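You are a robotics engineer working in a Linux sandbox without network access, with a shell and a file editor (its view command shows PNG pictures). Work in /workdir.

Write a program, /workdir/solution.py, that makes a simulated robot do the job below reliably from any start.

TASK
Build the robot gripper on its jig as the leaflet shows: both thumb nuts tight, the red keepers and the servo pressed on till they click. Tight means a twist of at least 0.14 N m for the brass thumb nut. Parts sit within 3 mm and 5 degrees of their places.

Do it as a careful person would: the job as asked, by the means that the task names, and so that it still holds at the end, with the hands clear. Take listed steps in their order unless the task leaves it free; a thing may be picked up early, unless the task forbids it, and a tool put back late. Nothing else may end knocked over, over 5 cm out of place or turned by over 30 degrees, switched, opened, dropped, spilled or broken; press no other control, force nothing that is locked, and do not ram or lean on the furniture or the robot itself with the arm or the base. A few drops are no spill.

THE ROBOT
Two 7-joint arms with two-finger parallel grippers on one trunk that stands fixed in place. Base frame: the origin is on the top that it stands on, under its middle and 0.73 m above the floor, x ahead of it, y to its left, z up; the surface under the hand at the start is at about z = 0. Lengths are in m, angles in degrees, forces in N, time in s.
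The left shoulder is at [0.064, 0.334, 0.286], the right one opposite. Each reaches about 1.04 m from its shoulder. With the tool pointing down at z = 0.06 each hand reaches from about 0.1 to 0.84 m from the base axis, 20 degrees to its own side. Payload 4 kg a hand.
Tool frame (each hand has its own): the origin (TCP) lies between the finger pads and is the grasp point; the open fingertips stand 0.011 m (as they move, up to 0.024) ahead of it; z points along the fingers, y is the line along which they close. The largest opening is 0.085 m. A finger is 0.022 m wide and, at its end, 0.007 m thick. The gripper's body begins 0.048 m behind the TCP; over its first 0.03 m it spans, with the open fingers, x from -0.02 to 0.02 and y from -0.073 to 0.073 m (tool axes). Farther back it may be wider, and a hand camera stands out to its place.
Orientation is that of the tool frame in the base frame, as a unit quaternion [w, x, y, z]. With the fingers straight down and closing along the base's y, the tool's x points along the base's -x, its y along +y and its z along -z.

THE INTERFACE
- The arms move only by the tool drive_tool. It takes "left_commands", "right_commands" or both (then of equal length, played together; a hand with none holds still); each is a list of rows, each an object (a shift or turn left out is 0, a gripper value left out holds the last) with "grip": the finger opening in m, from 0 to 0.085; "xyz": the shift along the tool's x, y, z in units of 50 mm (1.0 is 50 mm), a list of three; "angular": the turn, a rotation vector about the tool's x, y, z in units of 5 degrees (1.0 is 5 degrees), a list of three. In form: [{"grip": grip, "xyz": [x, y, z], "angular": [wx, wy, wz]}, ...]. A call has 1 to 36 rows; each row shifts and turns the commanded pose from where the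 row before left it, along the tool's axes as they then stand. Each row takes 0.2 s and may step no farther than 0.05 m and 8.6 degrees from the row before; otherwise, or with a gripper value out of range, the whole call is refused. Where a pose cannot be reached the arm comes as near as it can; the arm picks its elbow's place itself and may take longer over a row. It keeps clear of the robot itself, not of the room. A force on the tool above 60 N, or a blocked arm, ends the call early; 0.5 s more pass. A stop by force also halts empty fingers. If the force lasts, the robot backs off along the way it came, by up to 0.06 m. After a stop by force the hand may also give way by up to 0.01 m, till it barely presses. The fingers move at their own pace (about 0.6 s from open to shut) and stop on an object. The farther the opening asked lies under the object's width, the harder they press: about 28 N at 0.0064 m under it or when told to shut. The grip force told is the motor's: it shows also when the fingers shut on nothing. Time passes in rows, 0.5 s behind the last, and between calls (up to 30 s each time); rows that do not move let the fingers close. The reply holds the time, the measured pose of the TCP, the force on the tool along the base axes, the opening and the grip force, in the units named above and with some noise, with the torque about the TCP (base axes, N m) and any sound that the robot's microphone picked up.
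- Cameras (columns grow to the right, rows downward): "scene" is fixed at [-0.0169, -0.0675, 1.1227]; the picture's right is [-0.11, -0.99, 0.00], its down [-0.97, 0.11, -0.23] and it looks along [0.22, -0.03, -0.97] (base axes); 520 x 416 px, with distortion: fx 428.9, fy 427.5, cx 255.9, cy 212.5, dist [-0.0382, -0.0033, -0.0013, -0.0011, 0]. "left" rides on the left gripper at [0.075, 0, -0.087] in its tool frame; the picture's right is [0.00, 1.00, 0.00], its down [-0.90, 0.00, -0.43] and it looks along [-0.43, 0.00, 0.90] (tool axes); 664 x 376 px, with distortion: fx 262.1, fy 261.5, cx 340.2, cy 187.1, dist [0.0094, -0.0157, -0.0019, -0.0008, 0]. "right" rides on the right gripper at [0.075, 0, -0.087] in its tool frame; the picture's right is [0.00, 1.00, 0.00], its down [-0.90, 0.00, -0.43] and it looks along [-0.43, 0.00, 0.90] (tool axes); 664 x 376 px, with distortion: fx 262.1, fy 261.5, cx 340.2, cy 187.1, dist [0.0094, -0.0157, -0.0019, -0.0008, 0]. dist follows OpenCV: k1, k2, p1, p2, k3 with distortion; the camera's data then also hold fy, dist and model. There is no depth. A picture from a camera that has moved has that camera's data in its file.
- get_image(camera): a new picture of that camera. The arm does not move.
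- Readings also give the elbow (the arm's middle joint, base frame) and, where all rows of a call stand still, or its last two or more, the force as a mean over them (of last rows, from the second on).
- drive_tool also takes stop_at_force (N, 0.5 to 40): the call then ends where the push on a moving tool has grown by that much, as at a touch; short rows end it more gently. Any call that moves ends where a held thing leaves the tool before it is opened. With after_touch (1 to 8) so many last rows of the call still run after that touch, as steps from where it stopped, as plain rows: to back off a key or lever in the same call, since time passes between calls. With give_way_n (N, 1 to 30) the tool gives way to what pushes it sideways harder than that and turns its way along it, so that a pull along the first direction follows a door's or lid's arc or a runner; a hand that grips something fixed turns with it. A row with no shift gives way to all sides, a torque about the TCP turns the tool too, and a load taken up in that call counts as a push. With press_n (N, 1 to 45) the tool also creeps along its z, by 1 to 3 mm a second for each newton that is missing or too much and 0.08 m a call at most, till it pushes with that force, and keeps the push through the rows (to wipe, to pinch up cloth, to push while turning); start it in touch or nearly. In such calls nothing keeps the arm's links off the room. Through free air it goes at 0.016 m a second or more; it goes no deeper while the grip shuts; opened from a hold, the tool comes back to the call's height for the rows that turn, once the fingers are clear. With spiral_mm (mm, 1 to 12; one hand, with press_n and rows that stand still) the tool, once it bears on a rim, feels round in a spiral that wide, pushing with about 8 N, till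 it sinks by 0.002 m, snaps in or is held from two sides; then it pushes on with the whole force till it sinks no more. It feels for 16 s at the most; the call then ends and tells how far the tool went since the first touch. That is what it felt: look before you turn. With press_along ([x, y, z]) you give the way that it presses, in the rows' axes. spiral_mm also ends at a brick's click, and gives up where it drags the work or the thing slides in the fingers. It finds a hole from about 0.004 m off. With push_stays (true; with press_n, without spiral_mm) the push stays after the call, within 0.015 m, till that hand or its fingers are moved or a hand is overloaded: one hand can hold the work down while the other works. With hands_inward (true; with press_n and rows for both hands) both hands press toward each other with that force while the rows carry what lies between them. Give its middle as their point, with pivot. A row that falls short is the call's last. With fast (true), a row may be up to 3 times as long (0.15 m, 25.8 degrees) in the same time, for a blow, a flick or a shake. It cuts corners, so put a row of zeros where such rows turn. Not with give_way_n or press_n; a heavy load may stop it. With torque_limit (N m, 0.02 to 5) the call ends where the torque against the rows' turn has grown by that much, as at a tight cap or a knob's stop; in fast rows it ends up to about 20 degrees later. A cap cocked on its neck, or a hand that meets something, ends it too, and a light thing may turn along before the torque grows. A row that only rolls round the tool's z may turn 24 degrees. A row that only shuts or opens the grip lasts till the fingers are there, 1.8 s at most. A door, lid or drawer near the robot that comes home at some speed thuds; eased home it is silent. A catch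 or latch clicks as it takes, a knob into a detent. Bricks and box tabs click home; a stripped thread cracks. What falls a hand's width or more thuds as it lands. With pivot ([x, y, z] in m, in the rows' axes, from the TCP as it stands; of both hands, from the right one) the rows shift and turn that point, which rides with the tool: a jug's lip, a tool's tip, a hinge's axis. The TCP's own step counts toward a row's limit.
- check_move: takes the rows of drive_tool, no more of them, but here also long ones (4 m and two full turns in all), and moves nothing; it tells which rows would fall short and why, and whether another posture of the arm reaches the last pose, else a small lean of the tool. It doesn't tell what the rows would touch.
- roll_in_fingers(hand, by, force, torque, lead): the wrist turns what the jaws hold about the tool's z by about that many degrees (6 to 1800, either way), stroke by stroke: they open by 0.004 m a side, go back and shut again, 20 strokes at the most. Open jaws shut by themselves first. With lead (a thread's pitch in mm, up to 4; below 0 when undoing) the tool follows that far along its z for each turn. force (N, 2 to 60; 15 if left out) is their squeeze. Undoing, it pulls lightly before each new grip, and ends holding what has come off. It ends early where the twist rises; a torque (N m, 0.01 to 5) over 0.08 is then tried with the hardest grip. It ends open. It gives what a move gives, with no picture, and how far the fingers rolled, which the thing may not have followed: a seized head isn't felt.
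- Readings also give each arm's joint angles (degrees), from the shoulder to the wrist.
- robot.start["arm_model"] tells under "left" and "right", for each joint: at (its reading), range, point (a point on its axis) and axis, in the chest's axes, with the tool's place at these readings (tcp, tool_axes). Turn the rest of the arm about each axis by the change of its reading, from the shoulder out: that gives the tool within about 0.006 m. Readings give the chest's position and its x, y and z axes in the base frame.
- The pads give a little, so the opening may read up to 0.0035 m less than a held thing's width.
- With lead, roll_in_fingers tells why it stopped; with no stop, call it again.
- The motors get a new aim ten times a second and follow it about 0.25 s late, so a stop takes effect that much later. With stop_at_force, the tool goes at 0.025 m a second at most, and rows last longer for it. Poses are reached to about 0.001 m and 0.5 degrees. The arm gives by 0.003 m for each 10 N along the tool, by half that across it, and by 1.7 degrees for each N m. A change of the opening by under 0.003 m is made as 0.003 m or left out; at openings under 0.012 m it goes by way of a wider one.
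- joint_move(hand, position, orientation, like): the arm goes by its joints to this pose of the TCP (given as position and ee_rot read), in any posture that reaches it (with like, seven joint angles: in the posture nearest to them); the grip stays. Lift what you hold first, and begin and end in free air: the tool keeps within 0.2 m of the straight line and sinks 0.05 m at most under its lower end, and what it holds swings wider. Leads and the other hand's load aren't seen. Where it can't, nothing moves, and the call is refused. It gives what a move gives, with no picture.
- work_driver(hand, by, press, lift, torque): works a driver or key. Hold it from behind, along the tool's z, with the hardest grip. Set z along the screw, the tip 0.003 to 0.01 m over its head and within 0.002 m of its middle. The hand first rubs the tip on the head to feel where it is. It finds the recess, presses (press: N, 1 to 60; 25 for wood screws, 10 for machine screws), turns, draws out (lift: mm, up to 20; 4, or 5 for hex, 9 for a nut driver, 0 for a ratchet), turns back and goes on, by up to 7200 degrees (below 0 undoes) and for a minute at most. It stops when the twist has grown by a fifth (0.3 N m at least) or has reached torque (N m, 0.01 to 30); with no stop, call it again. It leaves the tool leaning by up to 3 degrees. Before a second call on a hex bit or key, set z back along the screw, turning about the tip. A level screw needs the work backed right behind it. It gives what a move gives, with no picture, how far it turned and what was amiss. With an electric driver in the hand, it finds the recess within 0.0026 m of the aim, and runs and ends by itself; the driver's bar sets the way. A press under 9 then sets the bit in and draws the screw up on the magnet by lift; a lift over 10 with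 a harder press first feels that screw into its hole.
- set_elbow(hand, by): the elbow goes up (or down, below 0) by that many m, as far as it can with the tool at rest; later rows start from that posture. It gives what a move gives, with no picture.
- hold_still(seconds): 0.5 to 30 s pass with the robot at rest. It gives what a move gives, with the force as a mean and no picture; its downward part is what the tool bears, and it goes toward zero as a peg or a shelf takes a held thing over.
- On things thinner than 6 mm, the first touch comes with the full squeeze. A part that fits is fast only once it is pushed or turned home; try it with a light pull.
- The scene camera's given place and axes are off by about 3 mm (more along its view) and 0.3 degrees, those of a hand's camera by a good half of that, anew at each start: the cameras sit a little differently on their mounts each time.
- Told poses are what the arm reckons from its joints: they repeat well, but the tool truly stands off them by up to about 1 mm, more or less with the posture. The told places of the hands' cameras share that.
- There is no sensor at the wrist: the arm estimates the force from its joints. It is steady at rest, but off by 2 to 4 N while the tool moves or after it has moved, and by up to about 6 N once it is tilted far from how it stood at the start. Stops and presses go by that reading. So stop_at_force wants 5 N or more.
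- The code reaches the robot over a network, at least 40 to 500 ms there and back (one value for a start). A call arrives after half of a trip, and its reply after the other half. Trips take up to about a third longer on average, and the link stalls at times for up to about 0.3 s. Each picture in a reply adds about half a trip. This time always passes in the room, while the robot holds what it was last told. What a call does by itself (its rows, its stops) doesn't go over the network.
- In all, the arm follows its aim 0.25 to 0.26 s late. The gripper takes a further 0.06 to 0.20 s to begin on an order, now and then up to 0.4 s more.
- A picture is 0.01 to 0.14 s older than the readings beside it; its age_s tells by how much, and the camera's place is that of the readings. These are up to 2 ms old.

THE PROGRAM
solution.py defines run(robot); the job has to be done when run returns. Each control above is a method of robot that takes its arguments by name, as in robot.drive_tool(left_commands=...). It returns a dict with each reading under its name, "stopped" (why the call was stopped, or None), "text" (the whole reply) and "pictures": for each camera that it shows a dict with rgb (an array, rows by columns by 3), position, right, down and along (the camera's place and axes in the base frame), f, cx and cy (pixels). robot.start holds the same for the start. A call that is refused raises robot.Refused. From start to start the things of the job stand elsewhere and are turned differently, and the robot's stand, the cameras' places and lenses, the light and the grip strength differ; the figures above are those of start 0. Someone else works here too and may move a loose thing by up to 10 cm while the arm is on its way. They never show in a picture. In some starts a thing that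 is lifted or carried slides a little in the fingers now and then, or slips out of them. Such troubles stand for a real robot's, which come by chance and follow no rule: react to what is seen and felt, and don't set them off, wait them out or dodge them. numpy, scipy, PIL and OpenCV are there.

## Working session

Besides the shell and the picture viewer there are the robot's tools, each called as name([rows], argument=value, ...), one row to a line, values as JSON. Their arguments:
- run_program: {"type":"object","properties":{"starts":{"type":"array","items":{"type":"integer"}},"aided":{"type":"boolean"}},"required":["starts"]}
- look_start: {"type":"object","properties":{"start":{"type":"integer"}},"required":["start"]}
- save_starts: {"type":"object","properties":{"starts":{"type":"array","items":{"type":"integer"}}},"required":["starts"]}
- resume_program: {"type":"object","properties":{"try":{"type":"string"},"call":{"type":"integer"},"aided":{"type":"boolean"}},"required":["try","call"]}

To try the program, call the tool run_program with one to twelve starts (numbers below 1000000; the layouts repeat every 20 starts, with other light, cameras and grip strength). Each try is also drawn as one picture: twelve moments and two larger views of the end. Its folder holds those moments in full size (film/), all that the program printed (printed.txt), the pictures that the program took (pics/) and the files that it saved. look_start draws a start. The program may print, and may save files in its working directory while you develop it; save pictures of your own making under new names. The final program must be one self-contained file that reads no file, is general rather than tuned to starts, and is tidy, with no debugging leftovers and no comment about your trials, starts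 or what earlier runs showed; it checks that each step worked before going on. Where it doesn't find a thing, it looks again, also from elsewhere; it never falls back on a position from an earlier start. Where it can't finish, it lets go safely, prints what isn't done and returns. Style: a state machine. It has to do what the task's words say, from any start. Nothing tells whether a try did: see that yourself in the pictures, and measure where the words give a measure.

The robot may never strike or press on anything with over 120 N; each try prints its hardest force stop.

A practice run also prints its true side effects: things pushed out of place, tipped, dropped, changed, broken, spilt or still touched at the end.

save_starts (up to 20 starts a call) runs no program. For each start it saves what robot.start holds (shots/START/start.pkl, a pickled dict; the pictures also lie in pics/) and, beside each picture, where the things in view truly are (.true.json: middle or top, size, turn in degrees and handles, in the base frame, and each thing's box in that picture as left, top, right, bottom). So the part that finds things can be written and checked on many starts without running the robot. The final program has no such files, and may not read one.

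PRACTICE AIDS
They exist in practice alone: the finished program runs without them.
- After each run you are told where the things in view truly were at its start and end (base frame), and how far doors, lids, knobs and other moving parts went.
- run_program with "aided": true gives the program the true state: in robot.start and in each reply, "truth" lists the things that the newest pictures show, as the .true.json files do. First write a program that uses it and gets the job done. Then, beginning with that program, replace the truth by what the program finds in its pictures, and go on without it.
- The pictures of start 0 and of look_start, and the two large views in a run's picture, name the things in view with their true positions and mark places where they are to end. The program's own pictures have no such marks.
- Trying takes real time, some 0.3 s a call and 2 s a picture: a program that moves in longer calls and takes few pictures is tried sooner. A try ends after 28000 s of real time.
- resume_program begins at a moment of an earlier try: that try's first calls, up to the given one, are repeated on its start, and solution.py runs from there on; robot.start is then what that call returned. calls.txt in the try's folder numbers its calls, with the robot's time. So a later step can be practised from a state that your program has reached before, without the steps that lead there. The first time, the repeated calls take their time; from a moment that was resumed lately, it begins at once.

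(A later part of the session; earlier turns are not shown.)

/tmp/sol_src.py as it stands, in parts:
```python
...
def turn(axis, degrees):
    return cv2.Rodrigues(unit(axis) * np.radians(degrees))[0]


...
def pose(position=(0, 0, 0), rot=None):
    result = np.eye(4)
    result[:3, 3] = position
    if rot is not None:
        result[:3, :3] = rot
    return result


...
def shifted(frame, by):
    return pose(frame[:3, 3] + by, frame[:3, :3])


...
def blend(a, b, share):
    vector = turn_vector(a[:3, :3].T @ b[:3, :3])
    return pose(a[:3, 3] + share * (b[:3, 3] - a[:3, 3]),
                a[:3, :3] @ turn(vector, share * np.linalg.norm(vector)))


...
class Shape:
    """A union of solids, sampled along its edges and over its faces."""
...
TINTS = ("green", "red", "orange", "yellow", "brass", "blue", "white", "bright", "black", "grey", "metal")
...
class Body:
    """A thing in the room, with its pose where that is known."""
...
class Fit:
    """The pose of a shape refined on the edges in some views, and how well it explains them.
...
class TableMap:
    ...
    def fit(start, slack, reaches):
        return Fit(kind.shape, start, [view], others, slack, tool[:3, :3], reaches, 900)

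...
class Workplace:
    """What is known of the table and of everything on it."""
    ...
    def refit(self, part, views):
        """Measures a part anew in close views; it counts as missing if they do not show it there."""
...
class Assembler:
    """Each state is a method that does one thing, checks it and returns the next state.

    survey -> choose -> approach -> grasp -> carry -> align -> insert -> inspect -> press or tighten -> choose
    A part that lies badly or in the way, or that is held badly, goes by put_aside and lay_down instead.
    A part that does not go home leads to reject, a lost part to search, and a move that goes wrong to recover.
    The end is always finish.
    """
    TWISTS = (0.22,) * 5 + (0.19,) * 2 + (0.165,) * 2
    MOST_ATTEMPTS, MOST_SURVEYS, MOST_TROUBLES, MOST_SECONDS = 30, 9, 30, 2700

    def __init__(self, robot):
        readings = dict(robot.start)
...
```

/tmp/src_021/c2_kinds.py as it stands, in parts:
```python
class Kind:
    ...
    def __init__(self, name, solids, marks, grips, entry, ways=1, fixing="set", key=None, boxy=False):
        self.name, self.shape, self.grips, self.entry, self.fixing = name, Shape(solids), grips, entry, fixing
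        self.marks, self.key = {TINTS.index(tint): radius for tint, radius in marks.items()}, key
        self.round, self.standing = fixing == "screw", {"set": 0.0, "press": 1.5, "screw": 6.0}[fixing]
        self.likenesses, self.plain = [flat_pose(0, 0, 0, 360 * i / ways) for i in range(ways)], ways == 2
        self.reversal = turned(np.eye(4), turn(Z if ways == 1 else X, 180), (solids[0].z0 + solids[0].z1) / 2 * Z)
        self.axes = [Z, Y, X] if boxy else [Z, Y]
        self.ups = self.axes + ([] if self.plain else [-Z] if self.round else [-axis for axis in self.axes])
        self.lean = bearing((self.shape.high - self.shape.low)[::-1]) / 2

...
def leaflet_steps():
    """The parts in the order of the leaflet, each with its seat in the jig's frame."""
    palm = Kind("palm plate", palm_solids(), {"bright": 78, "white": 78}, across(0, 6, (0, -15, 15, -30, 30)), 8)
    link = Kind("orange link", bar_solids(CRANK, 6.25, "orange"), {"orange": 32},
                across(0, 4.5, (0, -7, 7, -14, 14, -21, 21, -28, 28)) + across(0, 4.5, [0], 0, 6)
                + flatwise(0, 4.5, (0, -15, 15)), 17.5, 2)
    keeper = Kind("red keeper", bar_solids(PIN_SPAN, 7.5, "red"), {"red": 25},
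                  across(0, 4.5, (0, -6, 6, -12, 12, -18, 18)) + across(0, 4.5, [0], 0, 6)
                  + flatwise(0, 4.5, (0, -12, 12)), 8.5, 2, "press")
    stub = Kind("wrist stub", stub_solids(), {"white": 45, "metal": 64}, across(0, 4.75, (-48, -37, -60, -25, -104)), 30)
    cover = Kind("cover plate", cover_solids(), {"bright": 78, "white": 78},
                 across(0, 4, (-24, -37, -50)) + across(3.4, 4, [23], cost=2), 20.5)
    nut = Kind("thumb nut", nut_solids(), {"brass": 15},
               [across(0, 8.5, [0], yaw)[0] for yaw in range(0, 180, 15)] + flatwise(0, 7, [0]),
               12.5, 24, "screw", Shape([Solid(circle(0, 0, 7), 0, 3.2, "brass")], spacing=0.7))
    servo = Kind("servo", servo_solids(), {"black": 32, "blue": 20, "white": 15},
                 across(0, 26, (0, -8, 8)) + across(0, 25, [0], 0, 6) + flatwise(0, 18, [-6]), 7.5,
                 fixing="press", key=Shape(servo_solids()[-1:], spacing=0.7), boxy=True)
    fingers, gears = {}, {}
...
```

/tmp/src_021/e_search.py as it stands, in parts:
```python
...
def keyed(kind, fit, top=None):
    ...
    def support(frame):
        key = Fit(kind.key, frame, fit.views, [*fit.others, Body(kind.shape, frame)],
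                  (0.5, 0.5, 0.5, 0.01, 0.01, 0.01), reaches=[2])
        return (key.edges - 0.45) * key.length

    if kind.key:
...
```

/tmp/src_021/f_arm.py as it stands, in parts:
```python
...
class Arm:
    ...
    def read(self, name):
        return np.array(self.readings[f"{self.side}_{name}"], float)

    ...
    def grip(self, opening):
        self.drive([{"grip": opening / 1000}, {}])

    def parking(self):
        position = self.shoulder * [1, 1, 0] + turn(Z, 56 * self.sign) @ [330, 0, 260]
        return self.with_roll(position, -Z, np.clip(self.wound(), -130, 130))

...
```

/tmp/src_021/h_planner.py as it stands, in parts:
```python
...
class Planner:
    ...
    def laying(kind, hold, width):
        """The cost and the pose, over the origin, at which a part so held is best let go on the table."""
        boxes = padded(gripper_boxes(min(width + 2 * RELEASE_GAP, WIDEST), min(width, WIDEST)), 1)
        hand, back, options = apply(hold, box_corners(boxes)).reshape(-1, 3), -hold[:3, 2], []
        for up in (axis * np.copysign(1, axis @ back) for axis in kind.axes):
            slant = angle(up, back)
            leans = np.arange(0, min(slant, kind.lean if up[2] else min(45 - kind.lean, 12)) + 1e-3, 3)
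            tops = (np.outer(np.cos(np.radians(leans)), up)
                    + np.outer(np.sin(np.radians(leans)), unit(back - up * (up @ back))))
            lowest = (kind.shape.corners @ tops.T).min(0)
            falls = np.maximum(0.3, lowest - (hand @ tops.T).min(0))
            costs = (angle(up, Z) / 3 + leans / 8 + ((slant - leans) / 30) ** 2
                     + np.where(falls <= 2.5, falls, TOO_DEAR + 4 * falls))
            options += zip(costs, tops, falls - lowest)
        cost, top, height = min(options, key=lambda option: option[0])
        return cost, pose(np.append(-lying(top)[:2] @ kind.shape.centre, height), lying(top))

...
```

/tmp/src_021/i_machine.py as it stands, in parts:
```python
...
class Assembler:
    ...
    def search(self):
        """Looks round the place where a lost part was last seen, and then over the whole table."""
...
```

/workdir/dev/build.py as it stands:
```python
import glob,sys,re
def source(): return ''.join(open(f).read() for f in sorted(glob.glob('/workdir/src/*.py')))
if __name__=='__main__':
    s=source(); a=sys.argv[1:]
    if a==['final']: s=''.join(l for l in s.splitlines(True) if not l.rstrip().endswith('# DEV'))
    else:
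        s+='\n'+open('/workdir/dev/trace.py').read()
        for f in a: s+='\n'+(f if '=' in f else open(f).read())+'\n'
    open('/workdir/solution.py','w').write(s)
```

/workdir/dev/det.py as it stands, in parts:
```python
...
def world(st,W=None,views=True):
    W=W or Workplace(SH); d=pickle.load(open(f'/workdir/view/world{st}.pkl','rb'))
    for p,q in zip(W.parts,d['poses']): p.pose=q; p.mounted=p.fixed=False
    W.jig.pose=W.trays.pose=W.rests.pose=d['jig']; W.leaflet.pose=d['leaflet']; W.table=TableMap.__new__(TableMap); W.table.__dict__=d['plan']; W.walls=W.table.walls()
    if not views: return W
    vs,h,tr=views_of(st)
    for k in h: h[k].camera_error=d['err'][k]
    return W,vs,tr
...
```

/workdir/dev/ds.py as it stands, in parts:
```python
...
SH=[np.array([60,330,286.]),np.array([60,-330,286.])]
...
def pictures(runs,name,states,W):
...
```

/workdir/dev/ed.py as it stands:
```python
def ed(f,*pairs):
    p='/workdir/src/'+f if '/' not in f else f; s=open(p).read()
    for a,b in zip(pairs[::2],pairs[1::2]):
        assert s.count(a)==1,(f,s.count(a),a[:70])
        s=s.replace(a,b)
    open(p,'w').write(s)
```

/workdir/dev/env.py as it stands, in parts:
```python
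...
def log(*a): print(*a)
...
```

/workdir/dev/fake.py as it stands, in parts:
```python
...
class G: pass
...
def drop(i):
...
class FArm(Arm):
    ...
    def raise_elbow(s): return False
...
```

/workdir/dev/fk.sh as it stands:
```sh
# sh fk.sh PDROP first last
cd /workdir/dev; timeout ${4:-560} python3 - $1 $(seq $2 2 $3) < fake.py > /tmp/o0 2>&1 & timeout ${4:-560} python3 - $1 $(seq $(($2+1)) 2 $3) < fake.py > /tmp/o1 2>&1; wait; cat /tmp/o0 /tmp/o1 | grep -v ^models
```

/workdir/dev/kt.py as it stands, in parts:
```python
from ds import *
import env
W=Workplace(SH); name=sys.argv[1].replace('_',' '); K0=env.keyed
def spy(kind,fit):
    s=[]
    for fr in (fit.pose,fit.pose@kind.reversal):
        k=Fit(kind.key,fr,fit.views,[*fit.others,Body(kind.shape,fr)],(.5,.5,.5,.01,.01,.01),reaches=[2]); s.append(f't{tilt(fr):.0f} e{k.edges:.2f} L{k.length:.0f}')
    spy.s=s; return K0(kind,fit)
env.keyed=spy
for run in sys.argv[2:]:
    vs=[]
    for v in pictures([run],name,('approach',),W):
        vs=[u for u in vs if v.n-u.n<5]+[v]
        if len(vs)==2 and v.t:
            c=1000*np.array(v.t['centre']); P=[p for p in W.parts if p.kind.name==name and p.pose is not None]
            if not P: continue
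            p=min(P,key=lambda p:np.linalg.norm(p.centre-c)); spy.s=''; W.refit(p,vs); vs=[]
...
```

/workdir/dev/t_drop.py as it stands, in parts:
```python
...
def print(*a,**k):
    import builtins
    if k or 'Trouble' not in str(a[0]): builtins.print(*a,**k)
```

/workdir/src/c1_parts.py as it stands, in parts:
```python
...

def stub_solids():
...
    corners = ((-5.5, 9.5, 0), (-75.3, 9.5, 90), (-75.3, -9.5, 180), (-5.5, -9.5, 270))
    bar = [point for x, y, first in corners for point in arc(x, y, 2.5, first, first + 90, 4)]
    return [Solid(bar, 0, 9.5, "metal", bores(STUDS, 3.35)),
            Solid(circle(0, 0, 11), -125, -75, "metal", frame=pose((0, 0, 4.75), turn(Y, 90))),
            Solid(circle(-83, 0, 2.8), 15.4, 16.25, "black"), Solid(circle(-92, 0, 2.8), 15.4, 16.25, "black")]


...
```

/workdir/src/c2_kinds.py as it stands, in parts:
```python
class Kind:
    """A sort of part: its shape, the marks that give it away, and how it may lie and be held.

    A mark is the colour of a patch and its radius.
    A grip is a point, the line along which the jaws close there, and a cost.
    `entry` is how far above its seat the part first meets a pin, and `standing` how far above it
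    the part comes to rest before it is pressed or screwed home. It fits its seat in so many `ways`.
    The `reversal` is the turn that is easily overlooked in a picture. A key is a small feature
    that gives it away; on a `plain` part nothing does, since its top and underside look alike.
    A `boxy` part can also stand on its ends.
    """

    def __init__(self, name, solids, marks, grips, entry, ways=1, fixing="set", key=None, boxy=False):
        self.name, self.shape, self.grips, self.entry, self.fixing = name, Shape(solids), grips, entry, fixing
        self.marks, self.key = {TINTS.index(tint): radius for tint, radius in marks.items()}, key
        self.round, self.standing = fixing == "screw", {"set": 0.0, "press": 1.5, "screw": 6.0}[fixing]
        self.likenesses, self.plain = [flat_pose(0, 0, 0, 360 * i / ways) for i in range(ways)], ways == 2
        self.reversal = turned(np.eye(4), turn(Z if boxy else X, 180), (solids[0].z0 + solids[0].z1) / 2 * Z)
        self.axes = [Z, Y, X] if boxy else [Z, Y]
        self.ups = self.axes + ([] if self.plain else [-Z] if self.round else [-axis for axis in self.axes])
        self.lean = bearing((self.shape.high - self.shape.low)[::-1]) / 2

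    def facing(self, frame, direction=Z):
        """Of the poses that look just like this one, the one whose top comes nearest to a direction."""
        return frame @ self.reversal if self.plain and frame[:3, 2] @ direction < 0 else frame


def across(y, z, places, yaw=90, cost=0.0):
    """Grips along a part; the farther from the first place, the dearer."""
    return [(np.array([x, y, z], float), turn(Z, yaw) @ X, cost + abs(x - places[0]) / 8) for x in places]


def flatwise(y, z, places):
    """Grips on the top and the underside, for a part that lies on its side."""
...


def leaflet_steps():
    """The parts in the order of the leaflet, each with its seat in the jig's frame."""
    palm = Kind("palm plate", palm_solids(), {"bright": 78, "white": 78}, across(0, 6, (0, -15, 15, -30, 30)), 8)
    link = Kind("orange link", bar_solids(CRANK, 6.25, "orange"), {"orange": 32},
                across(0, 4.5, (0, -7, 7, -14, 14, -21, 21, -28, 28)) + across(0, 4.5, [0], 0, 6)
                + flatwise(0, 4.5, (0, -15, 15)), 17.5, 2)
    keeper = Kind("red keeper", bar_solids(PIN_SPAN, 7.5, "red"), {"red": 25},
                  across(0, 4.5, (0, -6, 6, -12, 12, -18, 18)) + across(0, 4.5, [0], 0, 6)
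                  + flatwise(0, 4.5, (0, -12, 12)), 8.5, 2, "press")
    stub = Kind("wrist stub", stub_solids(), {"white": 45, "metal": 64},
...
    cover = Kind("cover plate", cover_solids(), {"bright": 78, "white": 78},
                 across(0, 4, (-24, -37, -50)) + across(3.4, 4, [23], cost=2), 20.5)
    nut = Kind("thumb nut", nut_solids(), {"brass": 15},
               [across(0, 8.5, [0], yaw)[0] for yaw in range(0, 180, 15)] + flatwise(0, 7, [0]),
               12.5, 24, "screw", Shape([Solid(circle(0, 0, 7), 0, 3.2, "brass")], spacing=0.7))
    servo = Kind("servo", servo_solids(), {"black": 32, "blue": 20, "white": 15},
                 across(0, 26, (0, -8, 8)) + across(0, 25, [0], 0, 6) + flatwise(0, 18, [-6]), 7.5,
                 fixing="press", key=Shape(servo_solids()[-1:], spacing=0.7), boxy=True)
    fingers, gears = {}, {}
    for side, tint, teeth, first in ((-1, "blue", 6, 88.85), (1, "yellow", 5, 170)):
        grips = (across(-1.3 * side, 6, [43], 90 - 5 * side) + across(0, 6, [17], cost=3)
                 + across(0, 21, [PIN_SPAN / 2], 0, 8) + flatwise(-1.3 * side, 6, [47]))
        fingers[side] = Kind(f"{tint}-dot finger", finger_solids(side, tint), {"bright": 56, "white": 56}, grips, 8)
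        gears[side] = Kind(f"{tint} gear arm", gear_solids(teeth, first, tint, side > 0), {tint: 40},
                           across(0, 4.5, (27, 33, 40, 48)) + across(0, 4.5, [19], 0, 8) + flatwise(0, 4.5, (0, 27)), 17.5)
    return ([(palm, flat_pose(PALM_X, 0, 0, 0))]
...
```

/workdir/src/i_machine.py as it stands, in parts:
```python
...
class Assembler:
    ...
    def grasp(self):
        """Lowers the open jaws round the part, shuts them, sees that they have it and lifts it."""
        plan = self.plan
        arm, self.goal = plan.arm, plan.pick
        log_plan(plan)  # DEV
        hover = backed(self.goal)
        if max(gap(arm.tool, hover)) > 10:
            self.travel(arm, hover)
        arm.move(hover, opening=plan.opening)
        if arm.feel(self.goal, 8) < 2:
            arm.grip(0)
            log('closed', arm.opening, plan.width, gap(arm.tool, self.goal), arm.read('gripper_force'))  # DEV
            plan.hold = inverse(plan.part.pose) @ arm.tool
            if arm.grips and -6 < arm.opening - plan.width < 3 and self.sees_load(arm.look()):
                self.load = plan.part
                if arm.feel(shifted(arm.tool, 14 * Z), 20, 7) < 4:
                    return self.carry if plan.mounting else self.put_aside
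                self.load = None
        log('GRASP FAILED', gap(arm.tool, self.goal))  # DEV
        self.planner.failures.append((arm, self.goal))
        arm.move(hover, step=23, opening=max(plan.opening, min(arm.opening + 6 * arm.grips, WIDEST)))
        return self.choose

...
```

```bash
cd /workdir/dev; diff -rq ../src /tmp/src_021; python3 - <<'E'
from ed import ed
ed('c2_kinds.py',
'turn(Z if ways == 1 else X, 180)','turn(Z if boxy else X, 180)',
'''    stub = Kind("wrist stub", stub_solids(), {"white": 45, "metal": 64}, across(0, 4.75, (-48, -37, -60, -25, -104)), 30)
''',
'''    stub = Kind("wrist stub", stub_solids(), {"white": 45, "metal": 64},
                across(0, 4.75, (-48, -37, -60, -25, -104)) + flatwise(0, 4.75, (-58, -45, -30)), 30,
                key=Shape(stub_solids()[-2:], spacing=0.7))
''')
ed('c1_parts.py','''def stub_solids():
''','''def stub_solids():
    """The wrist stub, with its two set screws last."""
''')
E
cat ds.py | head -30; R=$(cd ../runs; ls -d 022_start4 022_start18 017_* 018_* | tr '\n' ' '); set -- $R; timeout 250 python3 - wrist_stub $(echo $R | cut -d' ' -f1-9) < kt.py > /tmp/k0 2>&1 & timeout 250 python3 - wrist_stub $(echo $R | cut -d' ' -f10-) < kt.py > /tmp/k1 2>&1; wait; cat /tmp/k0 /tmp/k1 | cut -c1-150
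```

```text
"dataset of close views with truth"
from rv import *
SH=[np.array([60,330,286.]),np.array([60,-330,286.])]
exec([l for l in open('trace.py') if l.startswith('TRUE=')][0])
def pictures(runs,name,states,W):
    for run in runs:
        R=Run(run); cur=None; L={}
        for l in R.lines:
            w=l.split()
            if len(w)>3 and w[2]=='plan': L[int(w[0])]=name in l
        for n in R.pics:
            k=[i for i in L if i<n]
            if k and L[max(k)] and R.state(n) in states:
                R.world(n,W); v=R.view(n); v.name=run[-2:]+':'+v.name; v.state=R.state(n); v.n=n; v.R=R
                T=[t for t in v.truth or [] if t['name']==TRUE.get(name,name)]
                v.t=min(T,key=lambda t:np.linalg.norm(1000*np.array(t['centre'])-v.tool[:3,3])) if T else None
                yield v
Traceback (most recent call last):
  File "<stdin>", line 17, in <module>
  File "/tmp/sol_src.py", line 1434, in refit
    part.found_at(self.rested(keyed(part.kind, fit, part.pose[:3, 2] if part.tried else None)).pose)
                              ~~~~~^^^^^^^^^^^^^^^^^^^^^^^^^^^^^^^^^^^^^^^^^^^^^^^^^^^^^^^^^^
TypeError: spy() takes 2 positional arguments but 3 were given
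Traceback (most recent call last):
  File "<stdin>", line 17, in <module>
  File "/tmp/sol_src.py", line 1434, in refit
    part.found_at(self.rested(keyed(part.kind, fit, part.pose[:3, 2] if part.tried else None)).pose)
                              ~~~~~^^^^^^^^^^^^^^^^^^^^^^^^^^^^^^^^^^^^^^^^^^^^^^^^^^^^^^^^^^
TypeError: spy() takes 2 positional arguments but 3 were given
```

```bash
cd /workdir/dev; sed -i 's/def spy(kind,fit):/def spy(kind,fit,top=None):/; s/return K0(kind,fit)/return K0(kind,fit,top)/; s/e{k.edges:.2f} L/e{k.edges:.2f} c{k.colour:.2f} L/' kt.py; R=$(cd ../runs; ls -d 022_start4 022_start18 017_* 018_* | sort -r | tr '\n' ' '); timeout 200 python3 - wrist_stub $(echo $R | cut -d' ' -f1-9) < kt.py > /tmp/k0 2>&1 & timeout 200 python3 - wrist_stub $(echo $R | cut -d' ' -f10-) < kt.py > /tmp/k1 2>&1; wait; cat /tmp/k0 /tmp/k1 | cut -c1-150
```

```text
start4 384 true 3 est 3 dyaw  0.75 [ 1.1  0.8 -1.6] t3 e0.90 c0.73 L62 t177 e0.00 c0.00 L0
start4 409 true 174 est 175 dyaw  0.61 [ 0.6  0.5 -1. ] t5 e0.01 c0.00 L62 t175 e0.00 c0.00 L0
start4 432 true 5 est 5 dyaw  0.67 [ 1.  -0.4 -1.2] t5 e0.88 c0.42 L62 t175 e0.00 c0.00 L0
start4 455 true 168 est 168 dyaw  0.69 [ 0.7  0.4 -0.6] t12 e0.15 c0.00 L62 t168 e0.00 c0.00 L0
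start4 479 true 168 est 169 dyaw  0.61 [ 1.4  0.1 -1. ] t11 e0.07 c0.00 L59 t169 e0.00 c0.00 L0
start4 508 true 146 est 147 dyaw  0.67 [ 1.1  0.5 -0.8] t33 e0.09 c0.03 L67 t147 e0.00 c0.00 L0
start4 514 true 146 est 147 dyaw  0.75 [ 1.   1.1 -0.8] t33 e0.22 c0.00 L60 t147 e0.00 c0.00 L0
start4 526 true 175 lost
start4 532 true 175 est 175 dyaw  0.61 [-0.7 -0.5 -1. ] t5 e0.04 c0.00 L59 t175 e0.00 c0.00 L0
start4 540 true 175 est 175 dyaw  0.58 [-0.4 -2.3 -0.2] t5 e0.06 c0.00 L74 t175 e0.00 c0.00 L0
start4 562 true 175 est 175 dyaw  0.64 [-0.3 -0.9  0.5] t5 e0.07 c0.00 L80 t175 e0.00 c0.00 L0
start18 299 true 34 est 32 dyaw  0.54 [-1.4 -3.9 -0.2] t32 e0.50 c0.69 L46 t148 e0.41 c0.00 L4
start18 305 true 34 est 32 dyaw  0.68 [-1.  -2.6 -1.8] t32 e0.70 c0.81 L76 t148 e0.00 c0.00 L0
start35 445 true 11 est 13 dyaw  0.7 [ 0.7  0.8 -0.9] t13 e0.91 c0.38 L61 t167 e0.00 c0.00 L0
start34 281 true 12 est 13 dyaw  0.64 [ 0.1  0.2 -0.7] t13 e0.86 c0.57 L62 t167 e0.00 c0.00 L0
start33 96 true 34 est 33 dyaw  0.66 [0.  0.2 0.4] t33 e0.80 c0.56 L54 t147 e0.00 c0.00 L0
start33 299 true 12 est 11 dyaw  0.7 [-1.  -0.8 -0.1] t11 e0.93 c0.90 L74 t169 e0.00 c0.00 L0
start32 280 true 12 est 13 dyaw  0.63 [ 0.1  0.4 -1.2] t13 e0.80 c0.20 L61 t167 e0.00 c0.00 L0
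start31 251 true 12 est 11 dyaw  0.78 [-0.3 -0.6  0.4] t11 e0.82 c0.75 L52 t169 e0.00 c0.00 L0
start31 272 true 12 est 11 dyaw  0.76 [-1.6  2.6 -0.2] t11 e0.94 c0.88 L75 t169 e0.00 c0.00 L0
start30 64 true 5 est 6 dyaw  0.59 [ 0.1 -0.2 -0.7] t6 e0.73 c0.33 L79 t174 e0.00 c0.00 L0
start28 47 true 0 est 1 dyaw  0.76 [1.  1.3 0.5] t1 e0.89 c0.64 L80 t179 e0.00 c0.00 L0
start28 255 true 12 est 12 dyaw  0.8 [1.2 0.7 0.1] t12 e0.93 c0.70 L80 t168 e0.00 c0.00 L0
start26 46 true 5 est 6 dyaw  0.71 [-0.7  1.2 -1.2] t6 e0.73 c0.35 L83 t174 e0.00 c0.00 L0
start26 300 true 34 est 32 dyaw  0.76 [ 0.8  0.9 -0. ] t32 e0.73 c0.67 L79 t148 e0.00 c0.00 L0
start26 320 true 12 est 9 dyaw  0.72 [-0.4  1.9 -1.1] t9 e0.70 c0.24 L76 t171 e0.00 c0.00 L0
start23 136 true 4 est 2 dyaw  0.71 [ 0.8  0.5 -0.7] t2 e0.86 c0.46 L58 t178 e0.00 c0.00 L0
start23 142 true 4 est 177 dyaw  0.65 [1.5 1.2 0.1] t3 e0.45 c0.82 L66 t177 e0.00 c0.00 L0
start23 330 true 12 est 11 dyaw  0.78 [ 1.6  1.3 -0.7] t11 e0.89 c0.66 L79 t169 e0.00 c0.00 L0
start21 158 true 2 est 2 dyaw  0.73 [-1.  -0.  -1.2] t2 e0.87 c0.70 L78 t178 e0.00 c0.00 L0
start21 332 true 5 est 5 dyaw  0.72 [-1.1  0.4 -1. ] t5 e0.84 c0.50 L76 t175 e0.00 c0.00 L0
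start20 332 true 1 est 1 dyaw  0.8 [-1.  -0.2  0.3] t1 e0.95 c0.78 L63 t179 e0.00 c0.00 L0
start9 284 true 12 est 12 dyaw  0.72 [-0.3 -0.2 -0.8] t12 e0.87 c0.36 L52 t168 e0.00 c0.00 L0
start7 47 true 2 est 2 dyaw  0.71 [-0.5 -0.3  0.3] t2 e0.92 c0.50 L62 t178 e0.00 c0.00 L0
start7 331 true 12 est 11 dyaw  0.78 [ 1.1 -0.8  0.3] t11 e0.95 c0.93 L76 t169 e0.00 c0.00 L0
start6 48 true 5 est 5 dyaw  0.75 [-0.7  0.6  0.9] t5 e0.89 c0.65 L84 t175 e0.00 c0.00 L0
start6 310 true 12 est 10 dyaw  0.67 [0.4 0.5 0.8] t10 e0.91 c0.62 L63 t170 e0.00 c0.00 L0
start6 333 true 10 est 9 dyaw  0.66 [0.6 1.  0.8] t9 e0.89 c0.60 L62 t171 e0.00 c0.00 L0
start5 309 true 2 est 2 dyaw  0.71 [ 1.4  1.3 -0.2] t2 e0.80 c0.67 L77 t178 e0.00 c0.00 L0
start4 273 true 3 est 2 dyaw  0.71 [ 0.9 -0.5 -1.4] t2 e0.89 c0.59 L62 t178 e0.00 c0.00 L0
start3 136 true 4 est 2 dyaw  0.75 [-0.6  0.3 -0.9] t2 e0.83 c0.37 L76 t178 e0.00 c0.00 L0
start3 334 true 12 est 10 dyaw  0.62 [-0.2 -1.3 -1.4] t10 e0.87 c0.28 L64 t170 e0.00 c0.00 L0
start2 262 true 2 est 2 dyaw  0.76 [-0.5 -0.8 -0.3] t2 e0.87 c0.55 L80 t178 e0.00 c0.00 L0
start19 324 true 0 est 1 dyaw  0.75 [-0.2 -0.6 -0.2] t1 e0.88 c0.56 L59 t179 e0.00 c0.00 L0
start18 274 true 34 est 32 dyaw  0.69 [-0.7 -2.4 -1.3] t32 e0.71 c0.79 L75 t148 e0.00 c0.00 L0
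start18 286 true 34 est 32 dyaw  0.56 [-2.1 -1.9 -1.4] t32 e0.75 c0.49 L61 t148 e0.00 c0.00 L0
start18 296 true 34 est 32 dyaw  0.56 [-2.1 -2.  -1.1] t32 e0.80 c0.48 L60 t148 e0.00 c0.00 L0
start18 316 true 5 est 172 dyaw  0.56 [-1.6 -0.1 -0.2] t8 e0.33 c0.29 L60 t172 e0.00 c0.00 L0
start16 233 true 12 est 12 dyaw  0.73 [-1.   0.7 -2.2] t12 e0.90 c0.85 L75 t168 e0.00 c0.00 L0
start16 245 true 12 lost
start16 251 true 12 est 12 dyaw  0.7 [-1.2  0.1 -1.6] t12 e0.88 c0.80 L77 t168 e0.00 c0.00 L0
start10 47 true 5 est 5 dyaw  0.71 [ 0.2  0.5 -0.4] t5 e0.91 c0.56 L86 t175 e0.00 c0.00 L0
```

```bash
cd /workdir/dev; cat > kt2.py <<'E'
from ds import *
import env
W=Workplace(SH); name='wrist stub'; K0=env.keyed
def spy(kind,fit,top=None):
    s=[]; fr=max((fit.pose,fit.pose@kind.reversal),key=lambda f:f[2,2])
    for sl,re in ((.5,[2]),(1.5,[4,3,2])):
        k=Fit(kind.key,fr,fit.views,[*fit.others,Body(kind.shape,fr)],(sl,sl,.5,.01,.01,.01),reaches=re); s+=[k.edges,k.colour,k.length]
    spy.s=s; return K0(kind,fit,top)
env.keyed=spy
for run in sys.argv[1:]:
    vs=[]
    try:
      for v in pictures([run],name,('approach','lay_down','search'),W):
        vs=[u for u in vs if v.n-u.n<8 and u.state==v.state]+[v]
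        if len(vs)=={'approach':2,'lay_down':2,'search':3}[v.state] and v.t:
            c=1000*np.array(v.t['centre']); p=W.parts[7]
            if v.state!='approach': v.R.world(v.n+1,W)
            if p.pose is None: continue
            spy.s=None; W.refit(p,vs[-1:] if v.state=='lay_down' else vs); vs=[]
            if spy.s: print(run,v.n,v.state,v.t['tilt'],*np.round(spy.s,2),flush=True)
    except Exception as e: print('#',run,repr(e)[:60])
E
R=$(cd ../runs; ls -d 022_* 020_start2[018] 020_start3[27] 017_* 018_* | tr '\n' ' '); timeout 250 python3 - $(echo $R | cut -d' ' -f1-22) < kt2.py > /tmp/k0 2>&1 & timeout 250 python3 - $(echo $R | cut -d' ' -f23-) < kt2.py > /tmp/k1 2>&1; wait; cat /tmp/k0 /tmp/k1 > /tmp/k; wc -l /tmp/k; grep '#' /tmp/k; echo upright; grep -v '#' /tmp/k | awk '$4<60' | sort -k5,5n | head -12; echo by-wide;  grep -v '#' /tmp/k | awk '$4<60' | sort -k8,8n | head -6; echo other; grep -v '#' /tmp/k | awk '$4>=60' | sort -k5,5nr | awk '$4!=90 || n++<4'
```

```text
117 /tmp/k
upright
017_start7 61 lay_down 12 0.23 0.55 32.53 0.94 0.76 32.49
022_start11 520 lay_down 12 0.27 0.18 26.69 0.33 0.18 25.79
017_start18 316 approach 5 0.33 0.29 59.69 0.56 0.36 58.67
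018_start23 142 approach 4 0.45 0.82 65.98 0.44 0.81 66.12
018_start23 156 lay_down 12 0.46 0.75 33.3 0.48 0.77 33.27
018_start31 265 lay_down 12 0.5 0.43 26.59 0.73 0.5 24.79
022_start18 299 approach 34 0.5 0.69 46.12 0.5 0.69 46.13
017_start18 310 lay_down 5 0.57 0.23 31.54 0.63 0.22 31.56
022_start11 556 approach 34 0.61 0.85 50.96 0.6 0.86 49.98
022_start7 457 search 34 0.62 0.79 44.6 0.62 0.79 44.73
018_start26 63 search 34 0.63 0.41 73.06 0.64 0.41 72.06
022_start11 570 lay_down 12 0.66 0.79 27.25 0.67 0.8 27.23
by-wide
022_start11 520 lay_down 12 0.27 0.18 26.69 0.33 0.18 25.79
018_start23 142 approach 4 0.45 0.82 65.98 0.44 0.81 66.12
018_start23 156 lay_down 12 0.46 0.75 33.3 0.48 0.77 33.27
022_start18 299 approach 34 0.5 0.69 46.12 0.5 0.69 46.13
017_start18 316 approach 5 0.33 0.29 59.69 0.56 0.36 58.67
022_start11 556 approach 34 0.61 0.85 50.96 0.6 0.86 49.98
other
022_start18 325 search 90 0.74 0.32 40.09 0.9 0.0 2.01
022_start4 514 approach 146 0.22 0.0 59.77 0.22 0.0 58.9
022_start7 408 search 168 0.19 0.0 71.65 0.2 0.0 71.67
022_start6 75 search 175 0.16 0.0 53.47 0.18 0.0 54.56
022_start4 455 approach 168 0.15 0.0 62.47 0.14 0.0 62.47
022_start4 449 search 168 0.09 0.0 64.59 0.28 0.0 64.68
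022_start4 508 approach 146 0.09 0.03 66.57 0.09 0.03 66.56
022_start4 403 search 174 0.07 0.0 70.35 0.07 0.0 70.34
022_start4 473 search 168 0.07 0.0 73.82 0.07 0.0 73.82
022_start4 479 approach 168 0.07 0.0 59.44 0.08 0.0 59.44
022_start4 562 approach 175 0.07 0.0 79.68 0.09 0.0 79.69
022_start4 502 search 146 0.06 0.0 77.38 0.1 0.0 74.62
022_start4 540 approach 175 0.06 0.0 74.18 0.07 0.0 74.19
022_start6 340 approach 175 0.06 0.0 72.47 0.11 0.0 73.92
022_start7 414 approach 168 0.06 0.0 55.32 0.07 0.0 54.55
022_start4 532 approach 175 0.04 0.0 58.61 0.04 0.0 58.61
022_start4 409 approach 174 0.01 0.0 61.87 0.02 0.0 61.22
022_start4 556 lay_down 175 0.01 0.0 32.83 0.01 0.0 32.83
```

```bash
cd /workdir/dev; python3 - <<'E'
from ed import ed
ed('c2_kinds.py',
'''    The `reversal` is the turn that is easily overlooked in a picture. A key is a small feature
    that gives it away; on a `plain` part nothing does, since its top and underside look alike.
    A `boxy` part can also stand on its ends.
''',
'''    The `reversal`, half a turn about `flip`, is easily overlooked in a picture. A key is a small feature
    that gives it away; on a `plain` part nothing does, since its top and underside look alike.
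    It may be found with any of its `ups` upward, and set down with any of its `stands` upward.
''',
'key=None, boxy=False):','key=None, flip=X, stands=(Y, -Y)):',
'turn(Z if boxy else X, 180)','turn(flip, 180)',
'''        self.axes = [Z, Y, X] if boxy else [Z, Y]
        self.ups = self.axes + ([] if self.plain else [-Z] if self.round else [-axis for axis in self.axes])
''',
'''        self.stands = [Z, -Z, *stands]
        self.ups = [Z, Y, -Z, -Y][:2 if self.plain else 3 if self.round else 4] + [up for up in stands if up[0]]
''',
'key=Shape(stub_solids()[-2:], spacing=0.7))','key=Shape(stub_solids()[-2:], spacing=0.7), stands=[X])',
'spacing=0.7), boxy=True)','spacing=0.7), flip=Z, stands=(Y, -Y, X, -X))')
ed('h_planner.py',
'''        for up in (axis * np.copysign(1, axis @ back) for axis in kind.axes):
''','''        for up in (up for up in kind.stands if up @ back >= 0):
''')
ed('e_search.py',
'''        return (key.edges - 0.45) * key.length
''','''        darkness = key.colour if kind.key.solids[0].tint == TINTS.index("black") else 0
        return (key.edges + 2 * darkness - 0.45) * key.length
''')
ed('i_machine.py',
'''            arm.grip(0)
''','''            arm.clasp(plan.width)
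''')
ed('f_arm.py',
'''    def parking(self):
''','''    def clasp(self, width):
        """Shuts the jaws on a thing. Wide jaws first feel for it, since their tips would go on into the table."""
        if width > 40:
            self.grip(width - 8)
        if width <= 40 or self.grips:
            self.grip(0)

    def parking(self):
''')
E
grep -n "class Solid" -A16 ../src/b_shapes.py; grep -n "\.axes\|boxy" ../src/*.py fake.py; cat fake.py; python3 - <<'E'
import glob,re,collections
D=collections.defaultdict(list)
for f in sorted(glob.glob('/workdir/runs/0[12][0-9]_*/log.txt')):
    L=open(f).read().splitlines(); name=None; wait=False
    for l in L:
        m=re.search(r' plan (.*) (left|right) (mount|move)',l)
        if m and not wait: name=m[1]
        if 'TROUBLE' in l and ('test drop' in l or 'left the' in l): wait=True
        m=re.search(r' part (.*?) \(\[.*true-est.*tilt (\d+)',l)
        if wait and m and m[1]==name: D[name].append(int(m[2])); wait=False
for k,v in D.items(): print(k,sorted(v))
E
```

```text
42:class Solid:
43-    """An outline drawn up from z0 to z1. Its top may be shrunk; with z0 == z1 it is paint."""
44-    CELLS = 4
45-
46-    def __init__(self, outline, z0, z1, tint, holes=(), shrink=1.0, frame=None, line=False):
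47-        self.rings = [self.wound(outline, 1)] + [self.wound(hole, -1) for hole in holes]
48-        self.z0, self.z1, self.tint, self.shrink, self.line = z0, z1, tint, shrink, line
49-        self.frame = np.eye(4) if frame is None else frame
50-        self.middle = self.rings[0].mean(0)
51-        self.corner = self.rings[0].min(0) - 1
52-        size = np.ceil((self.rings[0].max(0) + 1 - self.corner) * self.CELLS).astype(int)
53-        self.mask = np.zeros(size[::-1], np.uint8)
54-        cells = [np.round((ring - self.corner) * self.CELLS).astype(np.int32) for ring in self.rings]
55-        cv2.fillPoly(self.mask, cells, 1)
56-
57-    @staticmethod
58-    def wound(outline, sense):
fake.py:23:    c=apply(T,G.W.parts[i].shape.centre); up=max([s*a for a in G.W.parts[i].kind.axes for s in(1,-1)],key=lambda u:T[2,:3]@u+.1*abs(u[2]))
fake.py:30:        if len(p.kind.axes)>2: up=p.kind.ups[r.integers(6)]
"""Kinematic stand-in for the robot and the vision: tests plans, routes and loops. usage: python3 - PDROP seeds... < fake.py"""
from det import *
import env, traceback, signal
def h_(*a): raise TimeoutError
signal.signal(signal.SIGALRM,h_)
from types import SimpleNamespace as NS
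LOG=[]
def lg(*a): LOG.append(' '.join(map(str,a)))
def lp(p): lg('plan',p.part.kind.name,p.arm.side,'mount' if p.mounting else 'move','cost %.1f'%p.cost,np.round(p.part.centre),'t%.0f>%.0f'%(tilt(p.part.pose),tilt(p.target)),np.round(p.hold[:3,2],2),'to',np.round(apply(p.target,p.part.shape.centre)))
env.__dict__.update(log=lg,log_plan=lp,log_part=lambda p:0,log_held=lambda *a:0,checkpoint=lambda m:0,aim_error=lambda m:m.goal,nut_truth=lambda *a:0,true_of=lambda p:0)
class G: pass
def lower(i,T):
    "lowers part i onto what is under it; returns pose and the share of its sole that is supported"
    W=G.W; s=W.parts[i].shape; pts=apply(T,s.cloud)
    others=np.vstack([b.cloud for b in (W.jig,W.trays,W.rests,W.leaflet,W.trunk,W.walls)]+[apply(t,p.shape.cloud) for j,(p,t) in enumerate(zip(W.parts,G.true)) if j!=i])
    others=others[np.linalg.norm(others[:,:2]-pts.mean(0)[:2],axis=1)<s.radius+10]; floor=np.zeros(len(pts))
    if len(others): floor=np.array([others[k,2].max(initial=0) for k in cKDTree(others[:,:2]).query_ball_point(pts[:,:2],2.6)])
    if W.leaflet.shape.solids[0].contains(apply(inverse(W.leaflet.pose),pts*[1,1,0]+Z)).any(): floor[:]=200
    d=(floor-pts[:,2]).max(); touch=pts[floor-pts[:,2]>d-1.5]
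    ok=len(touch)>2 and cv2.pointPolygonTest(cv2.convexHull(np.float32(touch[:,:2])),apply(T,s.centre)[:2],True)>-1
    return shifted(T,d*Z),ok or floor.max()-floor.min()<1,floor.max()
def level(i,T):
    c=apply(T,G.W.parts[i].shape.centre); up=max([s*a for a in G.W.parts[i].kind.axes for s in(1,-1)],key=lambda u:T[2,:3]@u+.1*abs(u[2]))
    if G.W.parts[i].kind.round and abs(T[2,2])<.7: up=unit(T[2,:3]*[1,1,0])
    return turned(T,turn_between(T[:3,:3]@up,Z),c)
def drop(i):
    p=G.W.parts[i]; r=G.rng; small=p.shape.radius<60
    for k in range(60):
        up=[Z,Y,-Y,-Z][r.choice(4,p=[1,0,0,0] if not small else [.7,0,0,.3] if 'gear' in p.kind.name else [.5,.25,.25,0] if p.shape.high[2]>20 else [.35,.15,.15,.35])]
        if len(p.kind.axes)>2: up=p.kind.ups[r.integers(6)]
        T=flat_pose(*(apply(G.true[i],p.shape.centre)[:2]+r.normal(0,(60 if p.kind.round and up[1] else 15)+k,2)),100,r.uniform(0,360))@pose(rot=lying(up))@pose(-p.shape.centre)
        T,ok,f=lower(i,T)
        if ok and f<45: break
    G.true[i]=T; lg('DROP',p.kind.name,np.round(apply(T,p.shape.centre)),'jig',np.round(apply(inverse(G.W.jig.pose)@T,p.shape.centre)),round(tilt(T))); G.drops+=1
class FArm(Arm):
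    held=None
    def set(s,T=None,o=None):
        rd=s.readings
        if T is not None:
            rd[s.side+'_position']=T[:3,3]/1000; rd[s.side+'_ee_rot']=np.roll(Rotation.from_matrix(T[:3,:3]).as_quat(),1)
            q=s.sign*rd[s.side+'_joint angles'][6]; rd[s.side+'_joint angles']=[0]*6+[s.sign*(q+wrap(s.roll(T)-q))]
            if s.held: G.true[s.held[0]]=T@s.held[1]
        if o is not None: rd[s.side+'_opening']=o/1000; rd[s.side+'_gripper_force']=30*bool(s.held)
    def grip(s,o):
        if o==0 and not s.held and G.m.plan and G.state=='grasp':
            i=G.W.parts.index(G.m.plan.part); s.held=(i,inverse(s.tool)@G.true[i]); o=G.m.plan.width; G.grasps+=1
        elif s.held:
            i=s.held[0]; s.held=None
            if G.state!='insert': G.true[i]=lower(i,level(i,G.true[i]))[0]
        s.set(o=o)
    def move(s,*path,step=49,opening=None):
        if opening is not None: s.grip(opening)
        if s.held and step==25 and G.rng.random()<G.pdrop:
            s.set(path[G.rng.integers(len(path))]); i=s.held[0]; s.held=None; s.set(o=0); drop(i); raise Interrupted('left the tool')
        for T in path: s.set(T)
    def feel(s,goal,force,step=5):
        short=3+G.m.plan.part.kind.standing if G.state=='insert' else 0
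        s.set(shifted(goal,short*Z)); return short
    def push(s,force,rows,**k):
        i=G.W.parts.index(G.W.next_part()); s.clicked=G.true[i][2,2]>0
    def drive(s,rows,**k): pass
    def can_follow(s,path):
        for T in path:
            u,f=s.links(T[:3,3],T[:3,2]); r=np.linalg.norm(u+f); w=apply(T,(0,0,-s.HAND))[:2]
            if not 240<r<730 or angle(f,T[:3,2])>120 or np.hypot(*w)<120: return False
        return True
    def raise_elbow(s): return False
    def contorted(s): return False
    def look(s): return NS(tool=s.tool)
    def call(s,name,**k):
        i=G.W.parts.index(G.W.next_part()); G.true[i]=G.W.jig.pose@G.W.parts[i].seat; return dict(stopped='torque')
def seen(p):
    T=G.true[G.W.parts.index(p)]; T=shifted(T,G.rng.normal(0,.3,3)*[1,1,0]); return T@p.kind.reversal if p.kind.plain and G.rng.random()<.5 else T
class FPlace(Workplace):
    def find_parts(s,views):
        for p in s.missing(): p.found_at(seen(p))
    def refresh(s,views,but=()): pass
    def refit(s,p,views): p.found_at(seen(p))
    def refit_seated(s,p,seat,view): p.pose=shifted(seat,(0 if p.driven else p.kind.standing)*Z); return True
    def jig_in(s,view): return s.jig.pose
class FM(Assembler):
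    def sees_load(s,view):
        s.plan.part.pose=s.plan.arm.tool@inverse(s.plan.hold); return True
def lg(*a):
    if a[0]=='STATE': G.state=a[1]
    LOG.append(' '.join(map(str,a)))
env.log=lg; env.print=lambda *a:lg('PRINT',*a)
def episode(seed,pdrop):
    st=seed%20; LOG.clear(); G.rng=np.random.default_rng(seed); G.pdrop=pdrop; G.drops=G.grasps=0; W=world(st,G.W,False)
    for p in W.parts: p.driven=p.just_lost=False; p.places_left=[]; p.pose=p.kind.facing(p.pose)
    G.true=[p.pose for p in W.parts]
    start=pickle.load(open(f'/workdir/shots/{st}/start.pkl','rb')); m=G.m=FM.__new__(FM); rd=dict(start)
    env.Arm,env.Workplace=FArm,lambda s:W
    Assembler.__init__(m,NS(start=start,Refused=KeyError)); t=time.time()
    signal.alarm(240)
    try: m.run()
    except Exception: lg(traceback.format_exc()); print(traceback.format_exc()[-300:])
    open(f'/tmp/fake{seed}.txt','w').write('\n'.join(LOG)); pickle.dump(([(p.pose,p.mounted,p.fixed) for p in W.parts],G.true),open(f'/tmp/fake{seed}.pkl','wb'))
    c=lambda w:sum(w in l for l in LOG)
    print(seed,'OK ' if W.next_part() is None else 'FAIL '+W.next_part().kind.name,'grasps',G.grasps,'drops',G.drops,'troubles',m.troubles-G.drops,'noplan',c('NO PLAN'),'nofollow',c('CANNOT'),'reject',c('STATE reject'),f'{time.time()-t:.0f}s',flush=True)
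G.W=FPlace(SH)
if __name__=='__main__':
    for seed in map(int,sys.argv[2:]): episode(seed,float(sys.argv[1]))
orange link [0, 0, 0, 0, 0, 0, 0, 6, 18, 90, 180]
thumb nut [0, 0, 0, 0, 0, 39, 90, 90, 180, 180, 180, 180, 180]
red keeper [0, 0, 0, 0, 0, 0, 0, 0, 167, 180, 180]
cover plate [0, 0, 0, 6]
blue-dot finger [0, 0, 5, 6]
wrist stub [5, 10, 12, 12, 12, 34, 34, 34, 34, 90, 146, 168, 168, 168, 174, 175]
servo [87, 90, 90, 99, 146, 180, 180]
yellow-dot finger [0, 0, 0, 0, 0, 0, 0, 16, 30, 86, 90, 90, 90, 90, 90, 90]
yellow gear arm [0, 0, 0, 0, 0, 18, 172]
palm plate [0, 0, 0, 8, 9, 11, 19]
blue gear arm [17, 21]
```

```bash
cd /workdir/dev; python3 - <<'E'
from ed import ed
ed('e_search.py','tint == TINTS.index("black") else 0','tint == "black" else 0')
ed('/workdir/dev/fake.py',
"[s*a for a in G.W.parts[i].kind.axes for s in(1,-1)]","[Y,-Y]+G.W.parts[i].kind.stands",
"        if len(p.kind.axes)>2: up=p.kind.ups[r.integers(6)]\n","        if len(p.kind.ups)>5: up=p.kind.ups[r.integers(6)]\n        if 'stub' in p.kind.name: up=turn(X,r.choice([-1,1])*r.choice(getattr(G,'rolls',[12,34,90,146,168,180])))@Z\n",
"    def raise_elbow(s)","    def clasp(s,w): s.grip(0)\n    def raise_elbow(s)",
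"    G.true=[p.pose for p in W.parts]\n","    G.true=[p.pose for p in W.parts]\n    if os.environ.get('STUB'): stubcase(W)\n",
"def episode(seed,pdrop):",'''def stubcase(W):
    for i,p in enumerate(W.parts):
        if i<7: G.true[i]=p.pose=W.jig.pose@p.seat; p.fixed=p.mounted=True
        elif i>7:
            p.fixed=True
            if np.linalg.norm(p.centre-W.jig.pose[:3,3])<170: G.true[i]=p.pose=shifted(p.pose,3000*X)
    G.rolls=[90,146,168,180]; G.true[7]=blend(G.true[7],W.jig.pose@W.parts[7].seat,G.rng.random()); drop(7); W.parts[7].pose=G.true[7]
def episode(seed,pdrop):''')
E
STUB=1 sh fk.sh 0 0 19 200; for s in 0 1 2 3 4; do sh fl.sh $s 8; done
```

```text
0 OK  grasps 3 drops 1 troubles -1 noplan 0 nofollow 0 reject 0 16s
2 OK  grasps 3 drops 1 troubles 0 noplan 0 nofollow 0 reject 0 13s
4 OK  grasps 3 drops 1 troubles -1 noplan 0 nofollow 0 reject 0 16s
6 OK  grasps 3 drops 1 troubles -1 noplan 0 nofollow 0 reject 0 12s
8 OK  grasps 3 drops 1 troubles -1 noplan 0 nofollow 0 reject 0 15s
10 OK  grasps 3 drops 1 troubles -1 noplan 0 nofollow 0 reject 0 16s
1 OK  grasps 3 drops 1 troubles -1 noplan 0 nofollow 0 reject 0 22s
3 OK  grasps 2 drops 1 troubles -1 noplan 0 nofollow 0 reject 0 7s
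5 OK  grasps 4 drops 1 troubles -1 noplan 0 nofollow 0 reject 0 22s
7 OK  grasps 3 drops 1 troubles -1 noplan 0 nofollow 0 reject 0 14s
9 OK  grasps 2 drops 1 troubles -1 noplan 0 nofollow 0 reject 0 6s
11 OK  grasps 3 drops 1 troubles -1 noplan 0 nofollow 0 reject 0 12s
13 OK  grasps 3 drops 1 troubles -1 noplan 0 nofollow 0 reject 0 13s
15 OK  grasps 2 drops 1 troubles -1 noplan 0 nofollow 0 reject 0 5s
17 OK  grasps 3 drops 1 troubles -1 noplan 0 nofollow 0 reject 0 18s
DROP wrist stub [363.  92.  15.] jig [-143.   43.    7.] 168
plan wrist stub left move cost 11.5 [440.  -4.  61.] t90>3 [-0.77 -0.   -0.64] to [560. 332.  15.]
plan wrist stub left mount cost 0.9 [560. 332.  11.] t0>0 [ 0.  0. -1.] to [320.  23.  25.]
DROP wrist stub [368. -48.  11.] jig [48. 98.  3.] 146
plan wrist stub right move cost 48.5 [368. -48.  11.] t146>90 [-0.64 -0.29  0.71] to [392. 128.  61.]
plan wrist stub left move cost 9.8 [392. 129.  61.] t90>0 [-0.5  -0.   -0.87] to [512. 356.  12.]
plan wrist stub left mount cost 1.6 [512. 356.  11.] t0>0 [ 0.  0. -1.] to [270.  74.  25.]
DROP wrist stub [307. 396.  17.] jig [-396.  -13.    9.] 180
plan wrist stub left move cost 11.9 [548. 452.  61.] t90>3 [-0.87 -0.   -0.5 ] to [620. 404.  15.]
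TROUBLE there is no place to look from
plan wrist stub left mount cost 2.0 [620. 404.  11.] t0>0 [ 0.  0. -1.] to [321.  74.  25.]
DROP wrist stub [ 248. -169.   44.] jig [119. -21.  36.] 90
plan wrist stub left move cost 55.3 [ 248. -169.   44.] t90>90 [ 0. -1. -0.] to [ 128. -148.   62.]
plan wrist stub left mount cost 4.0 [307. 500.  11.] t0>0 [ 0.  0. -1.] to [270.  24.  25.]
DROP wrist stub [331. 133.  32.] jig [-83.  11.  24.] 90
plan wrist stub right move cost 15.1 [201. 188.  61.] t90>21 [-0.98  0.   -0.17] to [128. 152.  33.]
plan wrist stub right mount cost 5.8 [128. 152.  11.] t0>0 [ 0.  0. -1.] to [320. 124.  25.]
```

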